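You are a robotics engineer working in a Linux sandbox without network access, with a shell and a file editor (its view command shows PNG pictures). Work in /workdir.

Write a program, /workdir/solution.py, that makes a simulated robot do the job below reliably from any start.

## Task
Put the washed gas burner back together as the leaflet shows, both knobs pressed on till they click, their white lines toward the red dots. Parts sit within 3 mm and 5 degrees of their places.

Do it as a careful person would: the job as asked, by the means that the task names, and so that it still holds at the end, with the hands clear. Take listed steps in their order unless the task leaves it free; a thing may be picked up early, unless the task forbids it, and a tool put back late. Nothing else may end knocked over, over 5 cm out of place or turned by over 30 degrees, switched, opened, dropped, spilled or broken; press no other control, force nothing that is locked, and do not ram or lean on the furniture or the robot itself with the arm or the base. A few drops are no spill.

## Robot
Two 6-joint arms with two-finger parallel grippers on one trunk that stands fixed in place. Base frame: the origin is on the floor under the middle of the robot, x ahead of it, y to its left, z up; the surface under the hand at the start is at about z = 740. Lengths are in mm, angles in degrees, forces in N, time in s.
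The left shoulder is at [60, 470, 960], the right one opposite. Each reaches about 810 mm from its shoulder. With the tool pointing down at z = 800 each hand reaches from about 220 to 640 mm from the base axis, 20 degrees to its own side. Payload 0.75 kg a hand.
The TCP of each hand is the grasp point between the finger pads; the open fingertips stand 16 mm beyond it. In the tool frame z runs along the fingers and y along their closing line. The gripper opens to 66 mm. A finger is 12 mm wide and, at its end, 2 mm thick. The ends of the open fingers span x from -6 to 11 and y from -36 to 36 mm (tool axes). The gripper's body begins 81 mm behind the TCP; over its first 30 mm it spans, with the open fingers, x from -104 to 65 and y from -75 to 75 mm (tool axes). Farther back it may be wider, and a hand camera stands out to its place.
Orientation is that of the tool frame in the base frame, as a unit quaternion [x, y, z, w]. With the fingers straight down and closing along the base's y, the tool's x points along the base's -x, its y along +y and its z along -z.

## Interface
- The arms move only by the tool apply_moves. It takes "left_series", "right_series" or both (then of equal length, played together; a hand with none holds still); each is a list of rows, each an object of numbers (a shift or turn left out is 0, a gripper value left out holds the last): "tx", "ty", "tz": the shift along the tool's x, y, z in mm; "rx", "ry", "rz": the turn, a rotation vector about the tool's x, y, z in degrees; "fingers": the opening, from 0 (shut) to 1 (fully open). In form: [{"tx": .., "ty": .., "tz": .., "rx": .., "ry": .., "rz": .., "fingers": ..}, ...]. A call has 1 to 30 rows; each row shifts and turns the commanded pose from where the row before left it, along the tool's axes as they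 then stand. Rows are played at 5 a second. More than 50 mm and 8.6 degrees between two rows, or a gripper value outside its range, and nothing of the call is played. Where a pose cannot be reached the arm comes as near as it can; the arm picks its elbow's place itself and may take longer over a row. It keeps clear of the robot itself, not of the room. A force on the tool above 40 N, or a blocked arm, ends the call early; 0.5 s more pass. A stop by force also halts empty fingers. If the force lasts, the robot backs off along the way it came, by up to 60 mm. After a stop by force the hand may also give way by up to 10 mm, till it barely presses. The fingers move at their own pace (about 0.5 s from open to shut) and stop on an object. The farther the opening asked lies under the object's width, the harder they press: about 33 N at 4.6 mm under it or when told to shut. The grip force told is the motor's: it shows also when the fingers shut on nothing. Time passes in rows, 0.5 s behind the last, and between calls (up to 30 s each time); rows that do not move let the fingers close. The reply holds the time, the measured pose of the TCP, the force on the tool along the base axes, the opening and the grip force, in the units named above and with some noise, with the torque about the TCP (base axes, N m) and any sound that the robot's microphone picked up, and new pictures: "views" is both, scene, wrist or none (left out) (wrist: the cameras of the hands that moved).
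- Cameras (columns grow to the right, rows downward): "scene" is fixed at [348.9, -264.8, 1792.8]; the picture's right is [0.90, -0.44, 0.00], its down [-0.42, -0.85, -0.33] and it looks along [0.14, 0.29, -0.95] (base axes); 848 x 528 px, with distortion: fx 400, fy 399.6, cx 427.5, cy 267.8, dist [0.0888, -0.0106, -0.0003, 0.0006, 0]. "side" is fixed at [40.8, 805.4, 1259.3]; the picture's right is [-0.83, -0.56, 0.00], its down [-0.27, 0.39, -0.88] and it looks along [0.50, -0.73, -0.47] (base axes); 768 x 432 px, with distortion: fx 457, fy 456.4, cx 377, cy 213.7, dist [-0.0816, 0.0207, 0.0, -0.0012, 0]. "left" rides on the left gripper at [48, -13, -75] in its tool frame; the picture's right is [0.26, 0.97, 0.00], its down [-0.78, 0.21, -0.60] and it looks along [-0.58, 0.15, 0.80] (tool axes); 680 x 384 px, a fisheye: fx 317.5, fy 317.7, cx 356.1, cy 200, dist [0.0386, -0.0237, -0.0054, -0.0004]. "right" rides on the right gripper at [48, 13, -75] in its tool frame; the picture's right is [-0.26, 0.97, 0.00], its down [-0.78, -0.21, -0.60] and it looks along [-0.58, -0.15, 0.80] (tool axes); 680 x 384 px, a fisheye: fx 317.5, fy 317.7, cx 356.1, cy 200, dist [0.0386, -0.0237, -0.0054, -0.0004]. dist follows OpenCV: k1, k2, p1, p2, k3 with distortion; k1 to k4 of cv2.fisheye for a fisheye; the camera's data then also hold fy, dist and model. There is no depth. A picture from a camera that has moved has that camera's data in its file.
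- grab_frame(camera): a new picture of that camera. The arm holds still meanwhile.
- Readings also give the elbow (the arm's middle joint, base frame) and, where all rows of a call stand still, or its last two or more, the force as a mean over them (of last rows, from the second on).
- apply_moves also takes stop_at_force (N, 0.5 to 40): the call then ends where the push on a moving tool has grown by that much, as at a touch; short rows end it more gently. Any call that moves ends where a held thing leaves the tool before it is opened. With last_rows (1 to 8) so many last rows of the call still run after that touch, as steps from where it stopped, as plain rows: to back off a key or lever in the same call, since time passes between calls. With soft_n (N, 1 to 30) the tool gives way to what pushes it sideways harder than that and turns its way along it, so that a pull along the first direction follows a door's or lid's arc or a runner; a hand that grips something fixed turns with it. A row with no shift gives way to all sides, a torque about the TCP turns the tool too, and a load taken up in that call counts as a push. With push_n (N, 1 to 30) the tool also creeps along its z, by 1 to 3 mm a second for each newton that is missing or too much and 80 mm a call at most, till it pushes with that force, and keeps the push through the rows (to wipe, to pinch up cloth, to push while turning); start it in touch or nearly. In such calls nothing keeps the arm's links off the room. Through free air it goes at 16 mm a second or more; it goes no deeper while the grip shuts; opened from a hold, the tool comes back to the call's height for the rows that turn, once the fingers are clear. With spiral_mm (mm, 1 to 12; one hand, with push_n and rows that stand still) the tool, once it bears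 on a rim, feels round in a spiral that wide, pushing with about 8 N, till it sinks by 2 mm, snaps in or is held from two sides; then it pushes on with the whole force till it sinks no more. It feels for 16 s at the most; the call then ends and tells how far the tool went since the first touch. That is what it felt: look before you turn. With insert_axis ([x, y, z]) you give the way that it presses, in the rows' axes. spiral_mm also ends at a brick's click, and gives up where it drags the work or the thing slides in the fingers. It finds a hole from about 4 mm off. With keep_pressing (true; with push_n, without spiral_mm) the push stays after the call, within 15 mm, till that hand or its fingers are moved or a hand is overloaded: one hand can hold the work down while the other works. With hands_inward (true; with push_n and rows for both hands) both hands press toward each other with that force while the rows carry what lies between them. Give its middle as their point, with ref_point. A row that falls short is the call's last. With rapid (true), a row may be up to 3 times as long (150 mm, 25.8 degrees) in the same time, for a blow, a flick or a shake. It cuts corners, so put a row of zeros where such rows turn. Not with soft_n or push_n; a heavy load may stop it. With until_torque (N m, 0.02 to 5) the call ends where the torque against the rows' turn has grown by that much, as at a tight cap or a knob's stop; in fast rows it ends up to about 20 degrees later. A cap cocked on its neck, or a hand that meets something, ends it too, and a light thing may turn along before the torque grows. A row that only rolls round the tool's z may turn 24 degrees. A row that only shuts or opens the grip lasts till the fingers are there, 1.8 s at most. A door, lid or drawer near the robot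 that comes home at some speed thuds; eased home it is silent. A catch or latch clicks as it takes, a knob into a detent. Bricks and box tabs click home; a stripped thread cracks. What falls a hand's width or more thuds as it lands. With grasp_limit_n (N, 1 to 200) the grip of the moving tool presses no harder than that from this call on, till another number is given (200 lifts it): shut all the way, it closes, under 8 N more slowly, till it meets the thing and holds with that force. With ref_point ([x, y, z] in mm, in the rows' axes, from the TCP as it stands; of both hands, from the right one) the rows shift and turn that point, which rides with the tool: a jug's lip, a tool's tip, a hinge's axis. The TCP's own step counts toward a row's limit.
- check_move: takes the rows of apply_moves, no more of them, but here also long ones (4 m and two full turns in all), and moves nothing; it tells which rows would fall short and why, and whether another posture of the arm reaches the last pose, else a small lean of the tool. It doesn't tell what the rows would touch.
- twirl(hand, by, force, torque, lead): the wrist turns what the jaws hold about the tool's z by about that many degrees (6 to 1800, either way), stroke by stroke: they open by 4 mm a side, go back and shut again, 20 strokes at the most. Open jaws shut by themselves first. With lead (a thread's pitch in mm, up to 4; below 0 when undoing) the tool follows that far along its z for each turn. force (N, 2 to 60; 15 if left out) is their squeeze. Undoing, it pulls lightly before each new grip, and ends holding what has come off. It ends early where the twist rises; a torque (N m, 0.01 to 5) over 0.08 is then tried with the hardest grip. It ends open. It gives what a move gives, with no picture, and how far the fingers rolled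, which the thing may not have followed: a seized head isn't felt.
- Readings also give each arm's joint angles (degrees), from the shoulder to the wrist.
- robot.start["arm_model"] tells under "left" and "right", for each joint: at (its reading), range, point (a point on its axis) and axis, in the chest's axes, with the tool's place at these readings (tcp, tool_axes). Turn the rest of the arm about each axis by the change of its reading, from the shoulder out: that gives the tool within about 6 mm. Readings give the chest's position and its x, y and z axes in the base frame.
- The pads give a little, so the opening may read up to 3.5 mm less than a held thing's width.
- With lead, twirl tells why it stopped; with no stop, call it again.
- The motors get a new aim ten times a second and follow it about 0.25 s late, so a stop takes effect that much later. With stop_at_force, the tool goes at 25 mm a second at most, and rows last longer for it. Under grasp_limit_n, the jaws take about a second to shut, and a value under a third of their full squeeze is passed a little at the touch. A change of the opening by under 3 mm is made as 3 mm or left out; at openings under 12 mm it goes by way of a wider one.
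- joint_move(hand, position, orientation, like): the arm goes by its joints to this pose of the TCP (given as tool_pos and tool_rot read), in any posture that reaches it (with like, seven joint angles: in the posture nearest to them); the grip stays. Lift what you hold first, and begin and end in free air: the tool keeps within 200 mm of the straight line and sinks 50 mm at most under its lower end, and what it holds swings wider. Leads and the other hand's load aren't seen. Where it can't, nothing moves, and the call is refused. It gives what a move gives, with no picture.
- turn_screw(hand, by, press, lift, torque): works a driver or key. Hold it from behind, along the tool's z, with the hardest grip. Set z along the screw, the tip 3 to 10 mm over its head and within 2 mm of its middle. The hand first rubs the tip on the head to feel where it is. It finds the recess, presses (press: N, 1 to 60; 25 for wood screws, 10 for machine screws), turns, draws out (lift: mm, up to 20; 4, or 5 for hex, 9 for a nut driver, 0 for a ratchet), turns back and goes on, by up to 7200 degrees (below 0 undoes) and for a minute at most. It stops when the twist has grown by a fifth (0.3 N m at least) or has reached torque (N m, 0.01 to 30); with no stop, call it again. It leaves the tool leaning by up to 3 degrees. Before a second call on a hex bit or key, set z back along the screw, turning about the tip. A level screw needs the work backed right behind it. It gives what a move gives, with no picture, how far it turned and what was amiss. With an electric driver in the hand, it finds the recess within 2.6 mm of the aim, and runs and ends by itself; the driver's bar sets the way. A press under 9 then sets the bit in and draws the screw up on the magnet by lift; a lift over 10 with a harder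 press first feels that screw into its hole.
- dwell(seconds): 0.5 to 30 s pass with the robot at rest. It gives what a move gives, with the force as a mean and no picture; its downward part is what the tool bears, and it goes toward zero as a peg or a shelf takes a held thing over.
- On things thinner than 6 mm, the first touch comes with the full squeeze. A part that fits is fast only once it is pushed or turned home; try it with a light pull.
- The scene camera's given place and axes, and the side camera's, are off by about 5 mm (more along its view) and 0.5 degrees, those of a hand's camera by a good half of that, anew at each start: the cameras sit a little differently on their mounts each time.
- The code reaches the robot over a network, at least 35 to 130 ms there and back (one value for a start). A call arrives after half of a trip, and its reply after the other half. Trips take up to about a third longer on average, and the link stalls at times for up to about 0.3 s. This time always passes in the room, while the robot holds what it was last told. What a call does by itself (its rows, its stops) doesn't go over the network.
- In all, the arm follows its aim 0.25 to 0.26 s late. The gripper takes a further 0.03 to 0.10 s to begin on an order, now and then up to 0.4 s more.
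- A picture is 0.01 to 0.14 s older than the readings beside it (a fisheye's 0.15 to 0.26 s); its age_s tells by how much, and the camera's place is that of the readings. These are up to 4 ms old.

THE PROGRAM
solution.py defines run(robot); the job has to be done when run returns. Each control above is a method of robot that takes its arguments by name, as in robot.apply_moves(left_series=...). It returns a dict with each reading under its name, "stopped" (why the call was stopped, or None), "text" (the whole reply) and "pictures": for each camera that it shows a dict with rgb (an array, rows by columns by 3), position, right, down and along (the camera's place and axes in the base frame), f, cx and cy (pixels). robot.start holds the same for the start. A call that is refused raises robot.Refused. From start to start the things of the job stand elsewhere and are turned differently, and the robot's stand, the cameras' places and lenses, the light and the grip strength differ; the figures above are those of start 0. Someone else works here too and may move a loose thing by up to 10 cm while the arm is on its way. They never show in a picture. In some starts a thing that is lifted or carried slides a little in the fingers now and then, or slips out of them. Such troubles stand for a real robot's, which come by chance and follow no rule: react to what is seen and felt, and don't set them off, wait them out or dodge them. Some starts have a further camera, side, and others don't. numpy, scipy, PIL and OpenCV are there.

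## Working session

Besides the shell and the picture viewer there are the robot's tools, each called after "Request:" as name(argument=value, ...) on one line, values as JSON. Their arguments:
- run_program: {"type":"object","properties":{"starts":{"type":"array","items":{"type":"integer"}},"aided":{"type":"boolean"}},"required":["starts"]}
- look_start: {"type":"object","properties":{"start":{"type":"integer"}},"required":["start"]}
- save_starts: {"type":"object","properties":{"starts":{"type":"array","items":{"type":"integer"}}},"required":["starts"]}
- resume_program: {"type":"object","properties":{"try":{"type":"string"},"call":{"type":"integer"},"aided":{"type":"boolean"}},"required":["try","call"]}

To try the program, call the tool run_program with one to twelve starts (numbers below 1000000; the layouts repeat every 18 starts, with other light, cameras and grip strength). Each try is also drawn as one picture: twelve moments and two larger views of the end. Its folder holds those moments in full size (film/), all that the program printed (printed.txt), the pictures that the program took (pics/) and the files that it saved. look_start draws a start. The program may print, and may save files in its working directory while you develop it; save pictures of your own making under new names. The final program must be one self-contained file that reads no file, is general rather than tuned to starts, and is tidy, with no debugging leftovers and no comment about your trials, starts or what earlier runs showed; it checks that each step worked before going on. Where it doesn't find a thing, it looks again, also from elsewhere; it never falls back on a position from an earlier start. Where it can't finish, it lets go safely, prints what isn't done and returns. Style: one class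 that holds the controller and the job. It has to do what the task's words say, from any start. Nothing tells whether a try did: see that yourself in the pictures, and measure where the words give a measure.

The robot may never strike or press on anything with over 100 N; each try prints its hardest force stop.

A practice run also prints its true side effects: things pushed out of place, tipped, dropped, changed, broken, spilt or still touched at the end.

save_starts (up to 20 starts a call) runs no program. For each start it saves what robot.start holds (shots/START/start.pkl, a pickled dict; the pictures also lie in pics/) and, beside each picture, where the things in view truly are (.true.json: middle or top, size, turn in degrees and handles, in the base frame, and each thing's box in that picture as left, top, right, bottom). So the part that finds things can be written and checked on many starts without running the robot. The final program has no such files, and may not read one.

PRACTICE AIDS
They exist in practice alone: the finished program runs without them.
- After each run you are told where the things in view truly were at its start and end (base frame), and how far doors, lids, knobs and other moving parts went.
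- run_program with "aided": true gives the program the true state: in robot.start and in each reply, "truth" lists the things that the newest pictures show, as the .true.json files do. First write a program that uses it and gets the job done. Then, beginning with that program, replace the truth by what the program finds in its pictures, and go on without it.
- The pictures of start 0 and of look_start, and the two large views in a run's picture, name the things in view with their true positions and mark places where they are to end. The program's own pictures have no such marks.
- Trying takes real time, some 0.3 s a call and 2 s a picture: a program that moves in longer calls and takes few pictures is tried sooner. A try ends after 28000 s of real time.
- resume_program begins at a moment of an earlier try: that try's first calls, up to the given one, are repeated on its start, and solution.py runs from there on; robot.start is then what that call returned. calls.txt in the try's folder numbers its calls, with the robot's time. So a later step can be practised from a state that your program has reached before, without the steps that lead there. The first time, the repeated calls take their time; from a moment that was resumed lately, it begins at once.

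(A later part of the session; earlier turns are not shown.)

```bash
cd /workdir; sed -n 1,300p src/d_job.py
```

```text
# -------------------------------------------------------------------------------------------- job

ROW = ('tx', 'ty', 'tz', 'rx', 'ry', 'rz')
FULL_OPENING = 66.0
APPROACH = 32          # the way along the fingers to a grasp and back from it
HOVER = 14             # the gap under a part at the last look before it goes in
REGRASP = 3.0          # what one more grasp costs in a plan
PARKED = {'left': shift(290, 620, 1010) @ pointing(30, 0),
          'right': shift(290, -620, 1010) @ pointing(-30, 0)}

# What is calibrated: for each arm six joint offsets and the twist of its camera, then the base.
ARM_SIGMAS = [1, 1, 1, 3, 3, 3, 2.5, 2.5, 4, 0.35, 0.35, 0.35]
BASE_SIGMAS = [25, 25, 0.7, 5]
VIEW_SIGMAS = [0.3, 0.3, 0.3, 0.08, 0.08, 0.08]   # what is left unexplained in each picture

BODY_POINTS = cloud(BASE_BODY + GAS_INLET, 10)
BASE_POINTS = np.vstack([cloud(BASE, 5), BODY_POINTS[BODY_POINTS[:, 2] > -45]])
RIM_POINTS, HOLDER_POINTS = cloud(TRAY_RIM), cloud(HOLDER)
LEAFLET_POINTS, STAND_POINTS = cloud(LEAFLET, 20), cloud(ROBOT_STAND, 20)


STEPS = [(BOWL, np.eye(4)), *((TUBE, at) for at in NOZZLES), (HEAD, shift(0, 0, 20.2)),
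         (RING, shift(0, 0, 55.5)), (CROWN, shift(0, 0, 55.5)), (CAP, shift(0, 0, 73.6)),
         *((PRONG, at) for at in SOCKETS), *((KNOB, at) for at in SPINDLES)]


class Setback(Exception):
    """A step did not work out."""


class BurnerJob:
    """Calibrates both arms on the burner's base, then fits the parts one by one."""

    def __init__(self, robot):
        self.robot = robot
        self.arms = [self._new_arm(name, first) for name, first in (('left', 0), ('right', 12))]
        self.state = np.zeros(28)
        self.cov = np.diag(np.array(2 * ARM_SIGMAS + BASE_SIGMAS, float) ** 2)
        self.prior, self.views = None, []
        self.scene_fix = {}
        self.trays, self.holders, self.leaflet = [], [], None
        self.parts = []

    def _new_arm(self, name, first):
        start = self.robot.start
        arm = Record(name=name, joint_slots=np.s_[first:first + 6],
                     camera_slots=np.s_[first + 6:first + 12], middle=np.zeros(6), held=None)
        self._read(arm, start)
        arm.command = arm.joints
        arm.mount = between(forward(name, arm.joints), camera_pose(start['pictures'][name]))
        return arm

    # ---------------------------------------------------------------------------------- the robot

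    @staticmethod
    def _read(arm, reply):
        """Takes over the joint angles, sharpened by the finer reading of the tool's place."""
        joints = np.array(reply[arm.name + '_joint angles'])[[0, 1, 3, 4, 5, 6]]
        joints = joints * JOINT_SIGNS[arm.name]
        rates = jacobian(arm.name, joints)
        miss = reply[arm.name + '_tool_pos'] - forward(arm.name, joints)[:3, 3]
        arm.joints = joints + rates.T @ np.linalg.solve(rates @ rates.T + 6 * np.eye(3), miss)
        arm.opening = reply[arm.name + '_opening']

    def _tool(self, arm, joints=None):
        joints = arm.joints if joints is None else joints
        return forward(arm.name, joints + self.state[arm.joint_slots])

    def _joints(self, arm, tool):
        return backward(arm.name, tool) - self.state[arm.joint_slots]

    def _mount(self, arm):
        return arm.mount @ twist(self.state[arm.camera_slots])

    def _play(self, arm, commands, opening=None, rest=1, **options):
        """Sends the arm through these joint commands. Returns the last reply."""
        chain = [arm.command]
        for command in commands:
            step = untwist(between(*forward(arm.name, np.array([chain[-1], command]))))
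            pieces = int(max(np.linalg.norm(step[:3]) / 46, np.linalg.norm(step[3:]) / 8)) + 1
            chain += list(np.linspace(chain[-1], command, pieces + 1)[1:])
        chain = np.array(chain + [chain[-1]] * rest)
        poses = forward(arm.name, chain)
        rows = [dict(zip(ROW, step)) for step in untwist(between(poses[:-1], poses[1:])).tolist()]
        if opening is not None:
            rows[0]['fingers'] = float(np.clip(opening / FULL_OPENING, 0, 1))
        for first in range(0, len(rows), 30):
            reply = self.robot.apply_moves(**{arm.name + '_series': rows[first:first + 30]}, **options)
            self._read(arm, reply)
            if reply['stopped'] or 'out of reach' in reply['text']:
                arm.command = arm.joints + arm.middle
                raise Setback(f'the {arm.name} arm was stopped ({reply["stopped"] or "out of reach"})')
        arm.command = chain[-1]
        return reply

    def _follow(self, arm, path, opening=None, free=True):
        """Moves along a path of joint angles, with each command led ahead by the joint's friction."""
        path = np.vstack([arm.joints, path])
        steps = untwist(between(*(forward(arm.name, ends) for ends in (path[:-1], path[1:]))))
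        length = np.r_[0, np.cumsum(np.maximum(np.linalg.norm(steps[:, :3], axis=1) / 36,
                                               np.linalg.norm(steps[:, 3:], axis=1) / 7) + 1e-9)]
        eased = 1 - np.cos(np.linspace(0, np.pi, int(1.57 * length[-1] + 0.8) + 2))
        path = np.array([np.interp(eased / 2 * length[-1], length, q) for q in path.T]).T
        lag, way, commands = arm.command - arm.joints, np.zeros(6), []
        last = path[0]
        for k in range(1, len(path)):
            ahead = path[min(k + 2, len(path) - 1)] - path[k - 1]
            turning = (np.abs(ahead) > 0.025) & (np.sign(ahead) != way)
            last = np.where(turning, path[k - 1], last)
            way = np.where(turning, np.sign(ahead), way)
            lag = np.where(turning, arm.middle + way * JOINT_PLAY, lag)
            commands += [path[0] + lag, path[1] + lag] if k == 1 else [path[k] + lag]
        self._play(arm, commands, opening)
        say('   move', arm.name, len(commands), 'miss', (self._tool(arm) - self._tool(arm, path[-1]))[:3, 3], 'dq', arm.joints - path[-1], 'mid', arm.middle)  #D
        if free:
            lag = arm.command - arm.joints
            stuck = np.clip(arm.middle, lag - JOINT_PLAY, lag + JOINT_PLAY)
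            arm.middle = np.where((arm.joints - last) * way > 0.08, lag - way * JOINT_PLAY, stuck)

    def _straight(self, arm, start, goal):
        """Joint angles along the straight way between two tool poses."""
        step = untwist(between(start, goal))
        return self._joints(arm, start @ twist(np.linspace(0, 1, 9)[1:, None] * step))

    def _move(self, arm, goal, opening=None, free=True):
        self._follow(arm, self._straight(arm, self._tool(arm), goal), opening, free)

    def _settle(self, arm, goal, point, within):
        """Brings a point that rides with the tool to its goal, sideways within so many mm."""
        for _ in range(6):
            miss = (apply(goal, point[None]) - apply(self._tool(arm), point[None]))[0]
            if abs(miss[2]) > 1.2 + within or np.hypot(*miss[:2]) > 3:
                self._move(arm, goal)
            elif np.hypot(*miss[:2]) > within:
                rates = jacobian(arm.name, arm.joints + self.state[arm.joint_slots], point)
                share = np.array([0.4, 0, 0, 0.4, 1, 0])
                step = share * (np.linalg.pinv(rates[:2] * share) @ miss[:2])
                self._follow(arm, arm.joints + np.clip(step, -1, 1))
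            else:
                break
        say('settled', _, miss)  #D
        return (apply(goal, point[None]) - apply(self._tool(arm), point[None]))[0]

    def _descend(self, arm, point, target, entry, final):
        """Lowers a point that rides with the tool onto its target, till it sinks no more."""
        stalled = 0
        for _ in range(40):
            tool = self._tool(arm)
            left = apply(tool, point[None])[0] - target
            if stalled > 9 or left[2] < -3:
                break
            step = self._joints(arm, shift(0, 0, -3) @ tool) - arm.joints
            if left[2] > entry - 4:
                rates = jacobian(arm.name, arm.joints + self.state[arm.joint_slots], point)
                share = np.array([0.6, 0, 0, 0.5, 1, 0])
                step -= 0.8 * share * (np.linalg.pinv(rates[:2] * share) @ np.clip(left[:2], -2, 2))
            reply = self._play(arm, [arm.command + step], rest=0)
            sunk = left[2] + target[2] - apply(self._tool(arm), point[None])[0, 2]
            stalled = max(stalled + 3 - sunk, 0) if sunk < 1.5 else 0
            say('   down', apply(self._tool(arm), point[None])[0] - target, 'stalled', float(stalled), reply[arm.name + '_contact_force'])  #D
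        return left

    def _raised(self, arm, tool, height):
        """The tool pose lifted to a height, and drawn in as far as its reach then asks."""
        lifted = shift(0, 0, max(height - tool[2, 3], 0)) @ tool
        wrist = lifted[:3, 3] - HAND_LENGTH * lifted[:3, 2] - SHOULDERS[arm.name]
        excess = np.hypot(*wrist[:2]) - np.sqrt(max(597 ** 2 - wrist[2] ** 2, 0))
        return shift(*-unit(wrist[:2]) * max(excess, 0), 0) @ lifted

    def _travel(self, arm, goal, opening=None):
        """Goes up, across and down to a tool pose, high enough to clear everything."""
        start, points = self._tool(arm), self._obstacles(arm.held)
        load = arm.held and (arm.held.grip, arm.held.kind.low, arm.held.kind.high)
        wide = max(arm.opening, opening or 0)
        best = None
        for lift in (0, 25, 50, 80, 120, 170):
            height = max(start[2, 3], goal[2, 3]) + lift
            up, over = self._raised(arm, start, height), self._raised(arm, goal, height)
            across = np.linspace(self._joints(arm, up), self._joints(arm, over), 24)
            tools = self._tool(arm, across)
            gap = min(clearance(tools, points, 0, wide, load).min(), self._headroom(tools, wide).min())
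            if best is None or gap > best[0] + 3:
                best = gap, [self._straight(arm, start, up), across, self._straight(arm, over, goal)]
            if gap > 25:
                break
        path = np.clip(np.vstack(best[1]), LOWEST_JOINTS - 4, HIGHEST_JOINTS + 2)
        self._follow(arm, path, opening)

    def _park(self, arm):
        """Takes the arm out of the way, to where its command is known exactly again."""
        goal = PARKED[arm.name]
        if np.linalg.norm((forward(arm.name, arm.joints) - goal)[:3, 3]) > 40:
            self._travel(arm, self._tool(arm, backward(arm.name, goal)), FULL_OPENING)
            reply = self.robot.joint_move(hand=arm.name, position=goal[:3, 3].tolist(),
                                          orientation=Rotation.from_matrix(goal[:3, :3]).as_quat().tolist())
            self._read(arm, reply)
            arm.command = backward(arm.name, goal)

    def _take_turn(self, arm):
        for other in self.arms:
            if other is not arm:
                self._park(other)

    # ---------------------------------------------------------------------------------- the room

    @property
    def base(self):
        return shift(self.state[24:27]) @ turn('z', self.state[27])

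    def _floor(self, points):
        """The height of what lies under each point: the plate, a tray or the table."""
        heights = np.full(points.shape[:-1], TABLE)
        for pose, mesh, top in [(tray, TRAY[0], TRAY_FLOOR) for tray in self.trays] + [
                (self.base, BASE_BODY[0], PLATE)]:
            own = apply(np.linalg.inv(pose), points)[..., :2]
            inside = (own > mesh.points.min(0)[:2]) & (own < mesh.points.max(0)[:2])
            heights[inside.all(-1)] = top
        return heights + self.state[26] - PLATE

    def _grounded(self, pose):
        return shift(0, 0, self._floor(pose[None, :3, 3])[0] - pose[2, 3]) @ pose

    def _headroom(self, tools, opening):
        """How far the hand stays above the floor; the fingertips may come 8 mm closer."""
        corners = apply(tools, hand_corners(opening))
        heights = corners[..., 2] - self._floor(corners)
        heights[:, -8:] += np.repeat((4, 8), 4) * (heights[:, -8:] > 0.8)
        return heights.min(1)

    def _obstacles(self, leave_out=None):
        clouds = [STAND_POINTS, apply(self.base, BASE_POINTS)]
        clouds += [apply(tray, RIM_POINTS) for tray in self.trays]
        clouds += [apply(holder, HOLDER_POINTS) for holder in self.holders]
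        clouds += [apply(part.pose, part.kind.points) for part in self.parts
                   if part is not leave_out and part.pose is not None]
        if self.leaflet is not None:
            clouds.append(apply(self.leaflet, LEAFLET_POINTS))
        return np.vstack(clouds)

    def _screens(self, picture, leave_out=None):
        """The shapes that may hide something in a picture."""
        return [(part.kind.shape[:1], part.pose) for part in self.parts
                if part is not leave_out and part.pose is not None] + [(BASE_BODY, self.base)] * (
                    leave_out is not None)

    # ----------------------------------------------------------------------------------- looking

    def _look(self, arm):
        shot = self.robot.grab_frame(camera=arm.name)['pictures'][arm.name]
        picture = develop(shot, self._tool(arm) @ self._mount(arm))
        mask_fingers(picture, self._mount(arm), arm.opening)
        picture.arm, picture.joints = arm, arm.joints
        if arm.held:
            arm.held.pose = self._tool(arm) @ arm.held.grip
        return picture

    def _overview(self, camera='scene'):
        shot = self.robot.grab_frame(camera=camera)['pictures'][camera]
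        return develop(shot, self.scene_fix.get(camera, np.eye(4)) @ camera_pose(shot))

    def _viewpoints(self, arm, target, distance, margin=22):
        """Tool poses from which the hand's camera faces a point, and how awkward each is."""
        turns = np.array([pointing(yaw, lean) for yaw in range(0, 360, 20)
                          for lean in (-35, -20, -5, 10, 25, 40)])
        sights = (turns @ self._mount(arm))[:, :3]
        tools = shift(target - distance * sights[..., 2] - sights[..., 3]) @ turns
        costs = strain(self._joints(arm, tools))
        tools, costs = tools[costs < np.inf], costs[costs < np.inf]
        if len(tools):
            gaps = np.minimum(clearance(tools, self._obstacles(), 0, FULL_OPENING),
                              self._headroom(tools, FULL_OPENING))
            tools, costs = tools[gaps > margin], costs[gaps > margin]
        return tools, costs

    def _base_views(self, arm, joints, state):
        """The base's pose in a camera's axes, and how it changes with the calibrated values."""
        states = state + 1e-3 * np.vstack([np.zeros(28), np.eye(28)])
        cameras = (forward(arm.name, joints + states[:, arm.joint_slots]) @ arm.mount
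                   @ twist(states[:, arm.camera_slots]))
        views = between(cameras, shift(states[:, 24:27]) @ turn('z', states[:, 27]))
        return views[0], untwist(between(views[0], views[1:])).T / 1e-3

    def _measure_base(self, picture, search=0):
        """Measures the base in a hand's picture and refines the calibration with it.

        Returns the base's pose as this picture shows it, or None where it does not show it.
        """
        view, rates = self._base_views(picture.arm, picture.joints, self.state)
        noise = spread(VIEW_SIGMAS, np.linalg.inv(view))
        cov, start, screens = rates @ self.cov @ rates.T + noise, None, self._screens(picture)
        if search:
            stances = [shift(0, 0, self.state[26]) @ turn('z', self.state[27] + angle)
                       for angle in range(-9, 10, 3)]
            places = scan(picture, BASE, stances, self.state[24:26], (search, search), 4, 1)
            if not places:
                return None
            start = match_marks(picture, BASE, self.base, cov, places[0][1], screens)
        result = fit(picture, BASE, self.base, cov, start, screens, (3, 2, 1.5))
        say('base', picture.arm.name, result.quality, result.count, untwist(between(self.base, result.pose)))  #D
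        if result.quality < 0.5 or result.count < (120 if search else 25):
```

```bash
cd /workdir; sed -n 300,600p src/d_job.py; cat src/e_run.py
```

```text
        if result.quality < 0.5 or result.count < (120 if search else 25):
            return None
        soften = np.linalg.inv(np.eye(6) + result.info @ noise)
        seen = between(picture.pose, result.pose)
        self.views.append((picture.arm, picture.joints, seen, soften @ result.info, soften @ result.pull))
        self._adjust()
        picture.pose = self._tool(picture.arm, picture.joints) @ self._mount(picture.arm)
        return picture.pose @ seen

    def _adjust(self):
        """Solves for the calibration that best explains all views of the base."""
        first, weight = self.prior
        for _ in range(3):
            info, pull = weight.copy(), weight @ (first - self.state)
            for arm, joints, seen, view_info, view_pull in self.views:
                view, rates = self._base_views(arm, joints, self.state)
                info += rates.T @ view_info @ rates
                pull += rates.T @ (view_info @ untwist(between(view, seen)) + view_pull)
            step = np.linalg.solve(info, pull)
            self.state = self.state + step
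            if np.abs(step).max() < 0.3:
                break
        self.cov = np.linalg.inv(info)

    def _calibrate(self, arm):
        """Looks at the base from well-spread orientations of the hand."""
        self._take_turn(arm)
        used, good = [], 0
        for attempt in range(12):
            target = apply(self.base, np.array([(-55., 0, 0)]))[0]
            distance = (200, 250)[attempt % 2] if good else 270
            tools, costs = self._viewpoints(arm, target, distance, 25 if good > 1 else 45)
            apart = [np.linalg.norm(untwist(between(earlier, tools))[:, 3:], axis=1) for earlier in used]
            if used:
                costs = costs - np.minimum(np.min(apart, 0), 90) / 15
            used.append(tools[costs.argmin()])
            self._travel(arm, used[-1], FULL_OPENING)
            picture = self._look(arm)
            good += self._measure_base(picture, 70 if good < 4 else 0) is not None
            if good == 7:
                return
        raise Setback(f'the {arm.name} camera does not find the base')

    def _measure(self, part, picture):
        """Refines a resting part's pose with a picture. Returns how well the picture shows it."""
        cov = part.cov + spread([1, 1, 0.5, 0.1, 0.1, 0.3])
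        result = hunt(picture, part.kind.shape, part.pose, cov, self._screens(picture, part))
        say('measure', part.kind.name, result.quality, result.count, result.pose[:3, 3], heading(result.pose), (result.pose - part.pose)[:3, 3])  #D
        if result.quality > 0.45 and result.count > 20:
            part.pose, part.cov = result.pose, result.cov
            return result.quality
        return 0

    # ----------------------------------------------------------------------------------- finding

    def _find_base(self):
        picture = self._overview()
        stances = [shift(0, 0, PLATE) @ turn('z', angle) for angle in range(-20, 21, 5)]
        merit, pose = scan(picture, BASE, stances, (500, 0), (220, 280), 4, 1)[0]
        pose = fit(picture, BASE, pose, spread([5, 5, 0.01, 0.01, 0.01, 4]), reaches=(3, 2, 1.5)).pose
        self.state[24:] = *pose[:3, 3], heading(pose)
        self.prior = self.state.copy(), np.linalg.inv(self.cov)
        self._find_fixtures(picture)
        return picture

    def _find_fixtures(self, picture):
        x, y = self.state[24:26]
        stances = [shift(0, 0, TABLE) @ turn('z', angle) for angle in range(-15, 16, 3)]
        self.trays = []
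        for side in (1, -1):
            merit, pose = scan(picture, TRAY, stances, (x - 20, y + side * 310), (130, 120), 5, 1)[0]
            self.trays.append(fit(picture, TRAY, pose, spread([8, 8, 0.1, 0.1, 0.1, 2])).pose)
        stances = [shift(0, 0, TABLE + 2) @ turn('z', angle) for angle in range(-24, 25, 3)]
        merit, pose = scan(picture, LEAFLET, stances, (x + 230, y), (80, 200), 8, 1)[0]
        self.leaflet = pose if merit > 0.4 else shift(x + 190, y, TABLE)

    def _sightings(self, kind, picture, centre, extent, count):
        stances = [shift(0, 0, TRAY_FLOOR) @ turn('z', angle) for angle in kind.turns]
        places = scan(picture, kind.marks, stances, centre, extent, 3, count)
        result = []
        for merit, pose in places:
            floor = self._floor(pose[None, :3, 3])[0]
            if floor < PLATE - 10:
                result.append((merit, pose))
        return result

    def _survey(self, picture):
        for kind, count, tray in ((BOWL, 1, 0), (HEAD, 1, 0), (TUBE, 2, 0), (KNOB, 2, 0), (RING, 1, 1),
                                  (PRONG, 4, 1), (CROWN, 1, 1), (CAP, 1, 1)):
            tray = self.trays[tray]
            places = self._sightings(kind, picture, tray[:2, 3] + (50, 0), (230, 200), count + 3)
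            inlet = apply(self.base, np.array([(122., -70, -40)]))[0]
            places = [(m, p) for m, p in places if np.linalg.norm((p[:3, 3] - inlet)[:2]) > 45]
            for merit, pose in places[:count]:
                self.parts.append(Record(kind=kind, pose=pose, cov=None, seat=None, merit=merit))
                if kind is PRONG:
                    self.holders.append(pose)

    def _locate(self, part):
        """Looks at a part from above with the nearer hand and measures where it stands."""
        kind = part.kind
        target = apply(part.pose, (kind.low + kind.high)[None] / 2)[0]
        arm = min(self.arms, key=lambda arm: np.linalg.norm(target - SHOULDERS[arm.name]))
        self._take_turn(arm)
        tools, costs = self._viewpoints(arm, target, 150 + 0.7 * np.ptp([kind.low, kind.high], axis=0).max())
        sights = (between(part.pose, tools) @ self._mount(arm))[:, :3, 2]
        wanted = (0.45, 0.55, 0.7) if kind is PRONG else (0, 0, 1)
        costs = costs + 4 * np.linalg.norm(np.abs(sights) - wanted, axis=1)
        costs += np.abs(self._joints(arm, tools) - arm.joints)[:, 5] / 150
        self._travel(arm, tools[costs.argmin()], FULL_OPENING)
        picture = self._look(arm)
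        for merit, pose in self._sightings(kind, picture, part.pose[:2, 3], (20, 20), 1):
            lean = 2.5 if kind is PRONG else 0.3
            part.pose, part.cov = self._grounded(pose), spread([5, 5, 1.5, lean, lean, 8])
            if self._measure(part, picture):
                return
        raise Setback(f'the {kind.name} is not where it was seen')

    # ---------------------------------------------------------------------------------- planning

    def _handling(self, arm, part, pose, lift):
        """The cost of each grasp of a part at a pose, from which it is lifted by so much."""
        kind, points = part.kind, self._obstacles(part)
        points = points[np.linalg.norm(points - pose[:3, 3], axis=1) < 260]
        points = points[kind.skin.query(apply(np.linalg.inv(pose), points), distance_upper_bound=6)[0] > 5]
        tools = pose @ kind.grasps
        stages = [tools, tools @ shift(0, 0, -APPROACH), shift(0, 0, lift) @ tools]
        costs = np.max([strain(self._joints(arm, stage)) for stage in stages], 0)
        costs += (tilt(tools @ turn('x', 180)) / 42) ** 2
        for width, opening in set(zip(kind.widths, kind.openings)):
            which = (costs < np.inf) & ((kind.widths == width) & (kind.openings == opening))[:, None]
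            if which.any():
                gaps = np.min([clearance(stage[which], points, width, opening) for stage in stages]
                              + [self._headroom(tools[which], opening) + 3], 0)
                costs[which] += np.where(gaps > 2.5, 4 * ramp(gaps, 16, 2.5) ** 2, np.inf)
        return costs

    def _waystations(self, part):
        """Poses in which a part may be set down on its way, to be gripped anew."""
        if part.kind is PRONG:
            taken = [other.pose[:2, 3] for other in self.parts if other.seat is not None and other is not part]
            free = [self.base @ socket for socket in SOCKETS]
            free = [pose for pose in free if all(np.linalg.norm(pose[:2, 3] - at) > 20 for at in taken)]
            return [(pose @ turn('z', angle), PRONG.entry) for pose in free for angle in (0, 180)]
        if part.kind is KNOB:
            return [(part.pose @ turn('z', angle), 0) for angle in range(45, 360, 45)]
        return []

    def _plan(self, part, seat):
        """The first leg of the cheapest way to the seat: arm, grasp, where to, and its entry."""
        entry = part.kind.entry
        stations = [(self._grounded(part.pose), entry if part.kind is PRONG else 0), (seat, entry)]

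        def table(station):
            return np.array([self._handling(arm, part, station[0], station[1] + HOVER) for arm in self.arms])

        tables = [table(station) for station in stations]
        if (tables[0].min(2) + tables[1].min(2)).min() > 3 + REGRASP:
            stations += self._waystations(part)
            tables += [table(station) for station in stations[2:]]
        least = np.array(tables).min(3)
        legs = (least[:, None] + least[None]).min((2, 3))
        onward = np.where(np.arange(len(stations)) == 1, 0, np.inf)
        for _ in range(2):
            onward = np.minimum(onward, (legs + onward).min(1) + REGRASP)
        totals = legs[0] + onward
        stop = 1 + totals[1:].argmin()
        if totals[stop] == np.inf:
            raise Setback(f'no grasp takes the {part.kind.name} to its place')
        hand, row = np.unravel_index((least[0] + least[stop]).argmin(), least[0].shape)
        return Record(arm=self.arms[hand], row=row, column=tables[0][hand, row].argmin(), final=stop == 1,
                      goal=stations[stop][0], entry=stations[stop][1], cost=totals[stop],
                      goal_column=tables[stop][hand, row].argmin())

    # ---------------------------------------------------------------------------------- handling

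    def _pick(self, part, leg):
        arm, kind = leg.arm, part.kind
        grasp, width = kind.grasps[leg.row, leg.column], kind.widths[leg.row]
        self._take_turn(arm)
        self._travel(arm, part.pose @ grasp @ shift(0, 0, -APPROACH), kind.openings[leg.row])
        before = part.pose
        if not self._measure(part, self._look(arm)):
            raise Setback(f'the {kind.name} is not where it was seen')
        if kind.round:
            grasp = turn('z', heading(before) - heading(part.pose)) @ grasp
        goal = part.pose @ grasp
        self._move(arm, goal @ shift(0, 0, -20))
        self._settle(arm, goal @ shift(0, 0, -20), PAD[:3, 3], 1.0)
        self._move(arm, goal)
        miss = self._settle(arm, goal, PAD[:3, 3], 0.6)
        if np.linalg.norm(miss) > 3:
            raise Setback(f'the fingers do not get round the {kind.name}')
        stance = part.pose
        self._play(arm, [], 0, rest=3)
        say('closed', arm.opening, width)  #D
        if not width - 5 < arm.opening < width + 2.5:
            raise Setback(f'the fingers did not close on the {kind.name}')
        slip = untwist(between(self._tool(arm), stance) @ grasp) * (1, 0, 1, 0, 1, 0)
        part.grip = twist(slip) @ np.linalg.inv(grasp)
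        sway = 3 if kind in (BOWL, RING) else 0.7
        part.cov = spread([1, 0.8, 1, sway, sway, sway], grasp @ PAD)
        part.hold = Record(width=width, opening=kind.openings[leg.row], grasp=grasp, row=leg.row)
        arm.held = part
        self._move(arm, shift(0, 0, 30) @ self._tool(arm))

    def _measure_held(self, arm, picture):
        part = arm.held
        sway = 6 if part.kind in (BOWL, RING) else 1.5
        cov = spread([2.5, 0.8, 2.5, sway, 6, sway], part.hold.grasp @ PAD)
        result = hunt(picture, part.kind.shape, part.pose, cov)
        say('held', result.quality, result.count, untwist(between(part.pose, result.pose)))  #D
        if result.quality < 0.4:
            raise Setback(f'the {part.kind.name} is not seen in the hand')
        part.pose, part.cov = result.pose, result.cov
        part.grip = between(self._tool(arm), part.pose)

    def _insert(self, arm, leg):
        part = arm.held
        kind = part.kind
        seat = between(self.base, leg.goal)
        if kind.round:
            wanted = leg.goal @ kind.grasps[leg.row, leg.goal_column]
            seat = seat @ turn('z', heading(between(leg.goal, wanted @ part.grip)))

        def tool(base, height):
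            return shift(0, 0, height) @ base @ seat @ np.linalg.inv(part.grip)

        self._travel(arm, tool(self.base, leg.entry + HOVER))
        for attempt in range(5):
            picture = self._look(arm)
            self._measure_held(arm, picture)
            base = self._measure_base(picture)
            base = self.base if base is None else base
            tip = part.grip[:3, 3]
            self._move(arm, tool(base, leg.entry + 9))
            left = self._descend(arm, tip, (base @ seat)[:3, 3], leg.entry, tool(base, 0))
            say('inserted', left)  #D
            if left[2] < 2:
                return
            self._move(arm, tool(base, leg.entry + HOVER))
        raise Setback(f'the {kind.name} does not go in')

    def _let_go(self, arm):
        part = arm.held
        self._play(arm, [arm.joints + arm.middle])
        part.pose, arm.held = self._tool(arm) @ part.grip, None
        self._play(arm, [], part.hold.opening, rest=2)
        self._move(arm, self._tool(arm) @ shift(0, 0, -APPROACH))
        part.cov = spread([1, 1, 2, 2, 2, 2])
        return self._measure(part, self._look(arm))

    def _fit_part(self, part, seat):
        self._locate(part)
        while True:
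            leg = self._plan(part, self.base @ seat)
            say('LEG', part.kind.name, leg.arm.name, leg.row, leg.column, leg.final, leg.cost, tilt(part.kind.grasps[leg.row, 0] @ turn('x', 180)))  #D
            self._pick(part, leg)
            self._insert(leg.arm, leg)
            self._let_go(leg.arm)
            if leg.final:
                part.seat = seat
                return

    def prepare(self):
        self.state[24:] = 500, 0, PLATE, 0
        for arm in self.arms:
            self._park(arm)
        picture = self._find_base()
        self._survey(picture)
        seen = self.base
        for arm in self.arms[::-1]:
            self._calibrate(arm)
        say('state', self.state)  #D
        fix = self.scene_fix['scene'] = self.base @ np.linalg.inv(seen)
        self.trays = [fix @ pose for pose in self.trays]
        self.holders = [fix @ pose for pose in self.holders]
        self.leaflet = fix @ self.leaflet
        for part in self.parts:
            part.pose = fix @ part.pose



    def run(self):
        self.prepare()
        checkpoint(self, 'prepared')  #D
        self.assemble()

    def assemble(self, first=0):
        for number, (kind, seat) in list(enumerate(STEPS))[first:]:
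            loose = [part for part in self.parts if part.kind is kind and part.seat is None]
            self._fit_part(min(loose, key=lambda part: part.pose[0, 3] + 0.05 * part.pose[1, 3]), seat)
            checkpoint(self, number)  #D
def run(robot):
    BurnerJob(robot).run()
```

```bash
cd /workdir; ls dev; cat dev/build.py dev/resume.py dev/replay.py dev/x dev/n
```

```text
_x.py
base.pkl
base2.pkl
basepar.pkl
build.py
common.py
errmodel.py
errmodel2.py
fitbase.py
fitparts.py
fric.py
lib.py
n
replay.py
resume.py
stiff.py
t1.py
t2.py
t_cal.py
t_h.py
t_l.py
t_lag.py
t_lag2.py
t_lag3.py
t_plan.py
t_scan.py
tail.py
vis.py
x
x1.py
x2.py
x3.py
xlib.py
import sys,glob,re
mode=sys.argv[1] if len(sys.argv)>1 else 'dev'
parts=[open(f).read().strip('\n') for f in sorted(glob.glob('/workdir/src/[a-e]_*.py'))]
s='\n\n\n'.join(parts)+'\n'
if mode=='final':
    s=''.join(l for l in s.splitlines(True) if not l.rstrip().endswith('#D'))
else:
    s+='\n\n'+open('/workdir/dev/tail.py').read()
    for a in sys.argv[2:]:
        s+='\n'+(open(a).read() if a.endswith('.py') else a)+'\n'
open('/workdir/solution.py','w').write(s)
compile(s,'solution.py','exec'); print(mode,len(s.splitlines()),'lines')
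import sys,pickle,glob,base64,zlib,subprocess
run,name=sys.argv[1],sys.argv[2]
d=sorted(glob.glob(f'/workdir/runs/{run}*'))[-1]
C=pickle.load(open(d+'/check.pkl','rb')); key=int(name) if name.isdigit() else name
n,b=C[key]
body=sys.argv[3] if len(sys.argv)>3 else f'job.assemble({key+1 if name.isdigit() else 0})'
if body.endswith('.py'): body=open(body).read().replace('\n','\n    ')
code=f'''
def main(robot):
    import base64, zlib
    job = BurnerJob.__new__(BurnerJob)
    job.__dict__.update(thaw(zlib.decompress(base64.b64decode({base64.b64encode(zlib.compress(b))!r}))))
    job.robot = robot; robot.n = {n}
    {body}
'''
open('/tmp/res.py','w').write(code)
subprocess.run(['python','/workdir/dev/build.py','dev','/tmp/res.py'])
print('resume try',d.split('/')[-1],'call',n)
from lib import *
import lib
def rlog(name):
    L=runlog(name)
    return L
def thawpics(r):
    r=dict(r); r['pictures']={c:{k:(cv2.imdecode(v,cv2.IMREAD_UNCHANGED) if k=='rgb' and v.ndim<3 else v) for k,v in p.items()} for c,p in (r.get('pictures') or {}).items()}
    return r
class Done(Exception): pass
class Mock:
    class Refused(Exception): pass
    def __init__(s,L,n=0,stop=None):
        s.L=L; s.n=n; s.start=thawpics(L[0][2]); s.stop=stop or len(L)-1; s.sent=[]
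    def __getattr__(s,name):
        def call(**kw):
            if s.n>=s.stop: raise Done('end of log')
            s.n+=1; n,k,r=s.L[s.n]
            if n!=name: raise Done(f'diverged at {s.n}: {name} vs {n}')
            if 'refused' in r: raise s.Refused(r['refused'])
            return thawpics(r)
        return call
KINDS = dict(BOWL=BOWL, TUBE=TUBE, HEAD=HEAD, RING=RING, CROWN=CROWN, CAP=CAP, PRONG=PRONG, KNOB=KNOB)
def thaw(b):
    import io
    class U(pickle.Unpickler):
        def persistent_load(s, n): return KINDS[n]
    return U(io.BytesIO(b)).load()
def rundir(name): return sorted(glob.glob(f'/workdir/runs/{name}*'))[-1]
def job(name,check=None,stop=None,verbose=True):
    L=runlog(name); M=Mock(L,stop=stop)
    lib.say=(lambda *a: print(M.n,*[('%.2f'%x if isinstance(x,float) else x) for x in a])) if verbose else (lambda *a:None)
    lib.checkpoint=lambda *a:None
    if check is None: return BurnerJob(M),M
    n,b=pickle.load(open(rundir(name)+'/check.pkl','rb'))[check]
    J=BurnerJob.__new__(BurnerJob); J.__dict__.update(thaw(b)); J.robot=M; M.n=n
    return J,M
def commands(L):
    """True commanded joints after each call, from the rows."""
    cmd={h:None for h in SHOULDERS}; out=[]
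    rd=lambda r,h: np.array(r[h+'_joint angles'])[[0,1,3,4,5,6]]*JOINT_SIGNS[h]
    for h in cmd: cmd[h]=forward(h,rd(L[0][2],h))
    for i,(n,k,r) in enumerate(L):
        if 'refused' in r: continue
        if n=='joint_move':
            T=shift(k['position']); T[:3,:3]=Rotation.from_quat(k['orientation']).as_matrix(); cmd[k['hand']]=T
            out.append((i,k['hand'],backward(k['hand'],T)[None],rd(r,k['hand']),r))
        if n=='apply_moves':
            for h in cmd:
                if h+'_series' in k:
                    Q=[backward(h,cmd[h])]
                    for row in k[h+'_series']:
                        cmd[h]=cmd[h]@twist([row.get(a,0) for a in ROW]); Q.append(backward(h,cmd[h]))
                    out.append((i,h,np.array(Q),rd(r,h),r))
    return out
FITS=[]
_fit=lib.fit
def spy(M):
    def f(picture,shape,expected,cov,start=None,others=(),reaches=(5,3,2,1.5),**k):
        r=_fit(picture,shape,expected,cov,start,others,reaches,**k); FITS.append((M.n,picture,shape,expected,r)); return r
    lib.fit=f
def sheet(calls,z=1,crop=None,cols=2,name='f',gamma=0.7,expected=True):
    ims=[]
    for n in calls:
        F=[f for f in FITS if f[0]==n]
        if not F: continue
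        im=show(F[0][1],[f[4] for f in F],z,gamma)
        if expected:
            for f in F: overlay(im,f[1],f[2],f[3],z,(255,255,0))
        if crop: im=im[crop[1]*z:crop[3]*z,crop[0]*z:crop[2]*z].copy()
        cv2.putText(im,str(n),(4,14),0,0.5,(255,255,255),1); ims.append(im)
    save(name,tile(ims,cols))
def resumed(name,stop=None,verbose=True):
    """Job as it stood at the start of a resumed try."""
    import re,base64,zlib
    src=open(rundir(name)+'/solution.py').read(); L=runlog(name)
    m=re.search(r"b64decode\(b'([^']*)'",src)
    if not m:
        J,M=job(name,stop=stop,verbose=verbose); spy(M); return J,M
    n=int(re.search(r'robot.n = (\d+)',src).group(1)); L=[L[0]]*n+L
    M=Mock(L,n,stop)
    lib.say=(lambda *a: print(M.n,*[('%.2f'%x if isinstance(x,float) else x) for x in a])) if verbose else (lambda *a:None)
    lib.checkpoint=lambda *a:None
    J=BurnerJob.__new__(BurnerJob); J.__dict__.update(thaw(zlib.decompress(base64.b64decode(m.group(1))))); J.robot=M; spy(M)
    return J,M
def play(f,*a):
    try: f(*a)
    except (Done,Setback) as e: print('ended:',repr(e))
#!/bin/bash
cd /workdir/dev; { echo "from replay import *"; cat; } > /workdir/dev/_x.py; python _x.py "$@"
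#!/bin/bash
d=$(ls -d /workdir/runs/${1}* | tail -1); grep -v '^ *File\|^    [a-z~^]\| move ' $d/notes.txt | sed 's/  */ /g' | cut -c1-170
```

```bash
cd /workdir; cat dev/tail.py dev/lib.py dev/common.py dev/t_plan.py dev/t_scan.py; ls runs shots v | head -120
```

```text
import pickle, time, traceback, os
np.set_printoptions(precision=2, suppress=True, linewidth=200)
NOTES = []
class Proxy:
    def __init__(s, robot):
        s._r = robot; s.start = robot.start; s.Refused = robot.Refused; s.log = []; s.n = 0; s.clock = 0
        s._keep('start', None, robot.start)
    def _keep(s, name, kw, r):
        r = dict(r)
        r['pictures'] = {c: {k: (cv2.imencode('.png', v)[1] if k == 'rgb' else v) for k, v in p.items()} for c, p in (r.get('pictures') or {}).items()}
        s.log.append((name, kw, r)); s.clock = r.get('clock', s.clock)
    def __getattr__(s, name):
        def call(**kw):
            s.n += 1
            try:
                r = getattr(s._r, name)(**kw)
            except s.Refused as e:
                s.log.append((name, kw, {'refused': str(e)})); say('REFUSED', name, e); raise
            s._keep(name, kw, r)
            ex = [l for l in r['text'].split('\n') if l and not l.split(':')[0].startswith(('left_', 'right_', 'chest', 'clock', 'truth', 'taken', 'left joints', 'right joints'))]
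            if ex: say('   !!', ex)
            return r
        return call
PROXY = None
def say(*a):
    NOTES.append('%4d %5.0f ' % (PROXY.n, PROXY.clock) + ' '.join(('%.2f' % x if isinstance(x, float) else str(x)) for x in a))
def checkpoint(job, name):
    d = {k: v for k, v in vars(job).items() if k != 'robot'}
    CHECK[name] = (PROXY.n, freeze(d)); say('checkpoint', name)
CHECK = {}
KINDS = dict(BOWL=BOWL, TUBE=TUBE, HEAD=HEAD, RING=RING, CROWN=CROWN, CAP=CAP, PRONG=PRONG, KNOB=KNOB)
def freeze(d):
    import io
    class P(pickle.Pickler):
        def persistent_id(s, o):
            for n, k in KINDS.items():
                if o is k: return n
    f = io.BytesIO(); P(f).dump(d); return f.getvalue()
def thaw(b):
    import io
    class U(pickle.Unpickler):
        def persistent_load(s, n): return KINDS[n]
    return U(io.BytesIO(b)).load()
plain_run = run
main = plain_run
def run(robot):
    global PROXY
    PROXY = Proxy(robot)
    try:
        main(PROXY)
    except Exception:
        say(traceback.format_exc()); print(traceback.format_exc()[-700:])
    finally:
        pickle.dump(PROXY.log, open('log.pkl', 'wb')); pickle.dump(CHECK, open('check.pkl', 'wb'))
        open('notes.txt', 'w').write('\n'.join(NOTES) + '\n')
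import sys,pickle,glob,time,json,os
import numpy as np,cv2
from PIL import Image
np.set_printoptions(precision=2,suppress=True,linewidth=190)
say=lambda *a: None
exec(''.join(open(f).read() for f in sorted(glob.glob('/workdir/src/[a-d]_*.py'))))
from common import load,truth,save,tile,runlog,pics
def reading(L,i):
    while 'left_tool_pos' not in L[i][2]: i-=1
    return L[i][2]
def toolpose(r,h):
    T=shift(r[h+'_tool_pos']); T[:3,:3]=Rotation.from_quat(r[h+'_tool_rot']).as_matrix(); return T
def show(pic,fits=(),z=1,gamma=0.7,mask=True):
    im=(255*np.clip(pic.rgb/255.,0,1)**gamma).astype(np.uint8)
    if mask: im[cv2.Canny(pic.free*255,50,100)>0]=(0,128,255)
    im=cv2.resize(im,None,fx=z,fy=z,interpolation=cv2.INTER_CUBIC)
    for f in fits:
        if f.count:
            for u,g in zip(f.uv,f.good):
                x,y=np.round((u+0.5)*z-0.5).astype(int); cv2.circle(im,(int(x),int(y)),0 if z<3 else 1,(0,255,0) if g else (255,0,255),-1)
    return im
def overlay(im,pic,shape,pose,z=1,col=(0,255,0)):
    S=outline(pic,shape,pose,2); uv=project(pic,apply(between(pic.pose,pose),S.points))
    for u in uv:
        x,y=np.round((u+0.5)*z-0.5).astype(int); cv2.circle(im,(int(x),int(y)),0,col,-1)
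NAMES={'drip bowl':BOWL,'mixer tube':TUBE,'burner head':HEAD,'flame ring':RING,'burner crown':CROWN,'burner cap':CAP,'pan prong':PRONG,'gas knob':KNOB}
def true_things(TH):
    out=[];B=None
    for t in TH:
        n=t['name']
        if n=='boiling ring': B=shift(*t['centre'][:2],PLATE)@turn('z',t['yaw']+90)@shift(19,0,0)
        elif n in NAMES:
            k=NAMES[n]; T=shift(*t['centre'][:2],t['foot_top_z'][0])@turn('z',t['yaw']+(90 if k is KNOB else 0))
            if k is PRONG: T=shift(*t['centre'][:2],744)@turn('z',t['yaw'])@shift(23,0,0)
            out.append((k,T))
    return B,out
import pickle, json, numpy as np, cv2
from PIL import Image
def load(i): return pickle.load(open(f'/workdir/shots/{i}/start.pkl','rb'))
def truth(i,cam='scene'): return json.load(open(f'/workdir/shots/{i}/pics/000_{cam}.true.json'))['things']
def save(name,img): Image.fromarray(np.ascontiguousarray(img).astype(np.uint8)).save(f'/workdir/v/{name}.png')
def tile(ims,cols):
    h=max(i.shape[0] for i in ims); w=max(i.shape[1] for i in ims)
    rows=(len(ims)+cols-1)//cols
    out=np.zeros((rows*h,cols*w,3),np.uint8)
    for k,i in enumerate(ims):
        if i.ndim==2: i=np.dstack([i]*3)
        out[k//cols*h:k//cols*h+i.shape[0],k%cols*w:k%cols*w+i.shape[1]]=i
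    return out
def runlog(name):
    import glob
    d=sorted(glob.glob(f'/workdir/runs/{name}*'))[-1]
    return pickle.load(open(d+'/log.pkl','rb'))
def pics(L):
    out=[]
    for i,(n,k,r) in enumerate(L):
        for c,p in (r.get('pictures') or {}).items(): out.append((i,c,p))
    return out
def camT(p):
    R=np.array([p['right'],p['down'],p['along']],float).T
    u,_,v=np.linalg.svd(R); T=np.eye(4); T[:3,:3]=u@v; T[:3,3]=p['position']; return T
def proj_c(p,X):
    X=np.asarray(X,float); d=p['dist']
    x,y,z=X[...,0],X[...,1],X[...,2]
    if p['model']=='fisheye':
        r=np.hypot(x,y)+1e-9; t=np.arctan2(r,z); t2=t*t
        s=t*(1+t2*(d[0]+t2*(d[1]+t2*(d[2]+t2*d[3]))))/r
        u,v=x*s,y*s
    else:
        x=x/z;y=y/z;r2=x*x+y*y; k=1+r2*(d[0]+r2*(d[1]+r2*d[4]))
        u=x*k+2*d[2]*x*y+d[3]*(r2+2*x*x); v=y*k+d[2]*(r2+2*y*y)+2*d[3]*x*y
    return np.stack([p['cx']+p['f']*u,p['cy']+p['fy']*v],-1)
def proj(p,X,T=None):
    if T is None: T=camT(p)
    return proj_c(p,(np.asarray(X,float)-T[:3,3])@T[:3,:3])
def rays_c(p,uv):
    uv=np.asarray(uv,float); d=p['dist']
    a=np.stack([(uv[...,0]-p['cx'])/p['f'],(uv[...,1]-p['cy'])/p['fy']],-1)
    rd=np.linalg.norm(a,axis=-1)+1e-9; t=rd.copy()
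    for _ in range(20):
        t2=t*t; t=rd/(1+t2*(d[0]+t2*(d[1]+t2*(d[2]+t2*d[3]))))
    return np.concatenate([a*(np.sin(t)/rd)[...,None],np.cos(t)[...,None]],-1)
def rect(p,O,ex,ey,nx,ny,T=None):
    g=np.asarray(O,float)+np.arange(nx)[None,:,None]*np.asarray(ex,float)+np.arange(ny)[:,None,None]*np.asarray(ey,float)
    uv=proj(p,g,T).astype(np.float32)
    return cv2.remap(p['rgb'],uv[...,0],uv[...,1],cv2.INTER_CUBIC)
from lib import *
import sys
class R: pass
def world(i):
    r=R(); r.start=load(i); J=BurnerJob(r); B,TH=true_things(truth(i)); J.state[24:]=*B[:3,3],heading(B)
    s=r.start['pictures']['scene']; J._find_fixtures(develop(s,camera_pose(s)))
    tr=[t for t in truth(i) if 'tray' in t['name']]
    if len(tr)==2: J.trays=[shift(*t['centre'][:2],740)@turn('z',t['yaw']+90) for t in tr]
    J.parts=[Record(kind=k,pose=T,seat=None) for k,T in TH]; J.holders=[T for k,T in TH if k is PRONG]
    return J
STEPS=[(BOWL,np.eye(4)),*[(TUBE,n) for n in NOZZLES],(HEAD,shift(0,0,20.2)),(RING,shift(0,0,55.5)),(CROWN,shift(0,0,55.5)),(CAP,shift(0,0,73.6)),*[(PRONG,s) for s in SOCKETS],*[(KNOB,s) for s in SPINDLES]]
if __name__=='__main__':
  for i in map(int,sys.argv[1:]) if len(sys.argv)>1 else range(18):
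    J=world(i); out=[]; t=time.time()
    for k,seat in STEPS:
        cands=[p for p in J.parts if p.kind is k and p.seat is None]
        part=min(cands,key=lambda p:p.pose[0,3]+0.05*p.pose[1,3]); txt=k.name.split()[-1][:4]+':'
        for n in range(5):
            try: leg=J._plan(part,J.base@seat)
            except Setback as e: txt+='FAIL'; part.pose=J.base@seat; break
            g=k.grasps[leg.row,leg.column]
            txt+='%s%d%s'%(leg.arm.name[0].upper(),tilt(g@turn('x',180)),'e' if k is PRONG and k.widths[leg.row]>10 else '')+('(%.1f)'%leg.cost if n==0 else '')
            part.pose=leg.goal
            if leg.final: break
            u=between(J.base,leg.goal); txt+='>'+(('F' if u[0,3]>0 else 'N')+('L' if u[1,3]>0 else 'R')+('r' if u[:2,0]@u[:2,3]<0 else '')+'>' if k is PRONG else '')
        part.seat=seat; out.append(txt)
    print(i,'%.0fs'%(time.time()-t),' '.join(out),flush=True)
from lib import *
import sys
ims=[]
def test(name,s,TT):
    pic=develop(s,camera_pose(s)); B,TH=true_things(TT); im=show(pic,mask=False,z=1)
    t=time.time(); pl=scan(pic,BASE,[shift(0,0,PLATE)@turn('z',a) for a in range(-15,16,5)],(500,0),(200,260),4)
    print(name,'base %.1fs'%(time.time()-t),[(round(float(m),2),(p-B)[:2,3].round().tolist()) for m,p in pl[:2]],end=' ')
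    overlay(im,pic,BASE,pl[0][1],1); off=(pl[0][1]-B)[:2,3]; B=pl[0][1]
    for sg in (1,-1):
        t=time.time(); pl=scan(pic,TRAY,[shift(0,0,740)@turn('z',a) for a in range(-12,13,3)],(B[0,3]-20,B[1,3]+sg*310),(110,100),5)
        f=fit(pic,TRAY,pl[0][1],spread([8,8,.1,.1,.1,2]))
        tt=[t for t in TT if 'tray' in t['name'] and t['centre'][1]*sg>0]
        print('tray %.1fs %.2f q%.2f'%(time.time()-t,pl[0][0],f.quality),(f.pose[:2,3]-off-tt[0]['centre'][:2]).round() if tt else '',round(heading(f.pose)-tt[0]['yaw']-90) if tt else '',end=' '); overlay(im,pic,TRAY,f.pose)
    t=time.time(); pl=scan(pic,LEAFLET,[shift(0,0,742)@turn('z',a) for a in range(-21,22,3)],(B[0,3]+220,B[1,3]),(90,200),8)
    print('leaf %.1fs %.2f'%(time.time()-t,pl[0][0]),between(B,pl[0][1])[:2,3].round(),round(heading(pl[0][1])),end=' '); overlay(im,pic,LEAFLET,pl[0][1])
    for k in (HEAD,KNOB):
        n=sum(a is k for a,_ in TH); t=time.time()
        pl=scan(pic,k.marks,[shift(0,0,744)@turn('z',a) for a in k.turns],(500,270),(250,290),3,n+1)
        d=[min(np.linalg.norm((p-T)[:2,3]-off) for a,T in TH if a is k) for m,p in pl]
        print(' %s %.1fs'%(k.name,time.time()-t),' '.join('%.2f/%d'%(m,x) for (m,p),x in zip(pl,d)),end='')
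    print(); ims.append(cv2.resize(im,(565,352),interpolation=cv2.INTER_AREA))
for i in range(18): test(i,load(i)['pictures']['scene'],truth(i))
for r in ('003_start3','003_start13','004'):
    L=runlog(r); test(r,[p for i,c,p in pics(L) if c=='scene'][-1],L[0][2]['truth'])
save('a',tile(ims[:12],3))
runs:
002_start0
003_start13
003_start3
004_start7
005_start0
006_start0
007_start0
008_start0
009_start0
010_start0

shots:
0
1
10
11
12
13
14
15
16
17
2
3
4
5
6
7
8
9

v:
a.png
b.png
f.png
g.png
leaf.png
sc0.png
sc1.png
sc2.png
```

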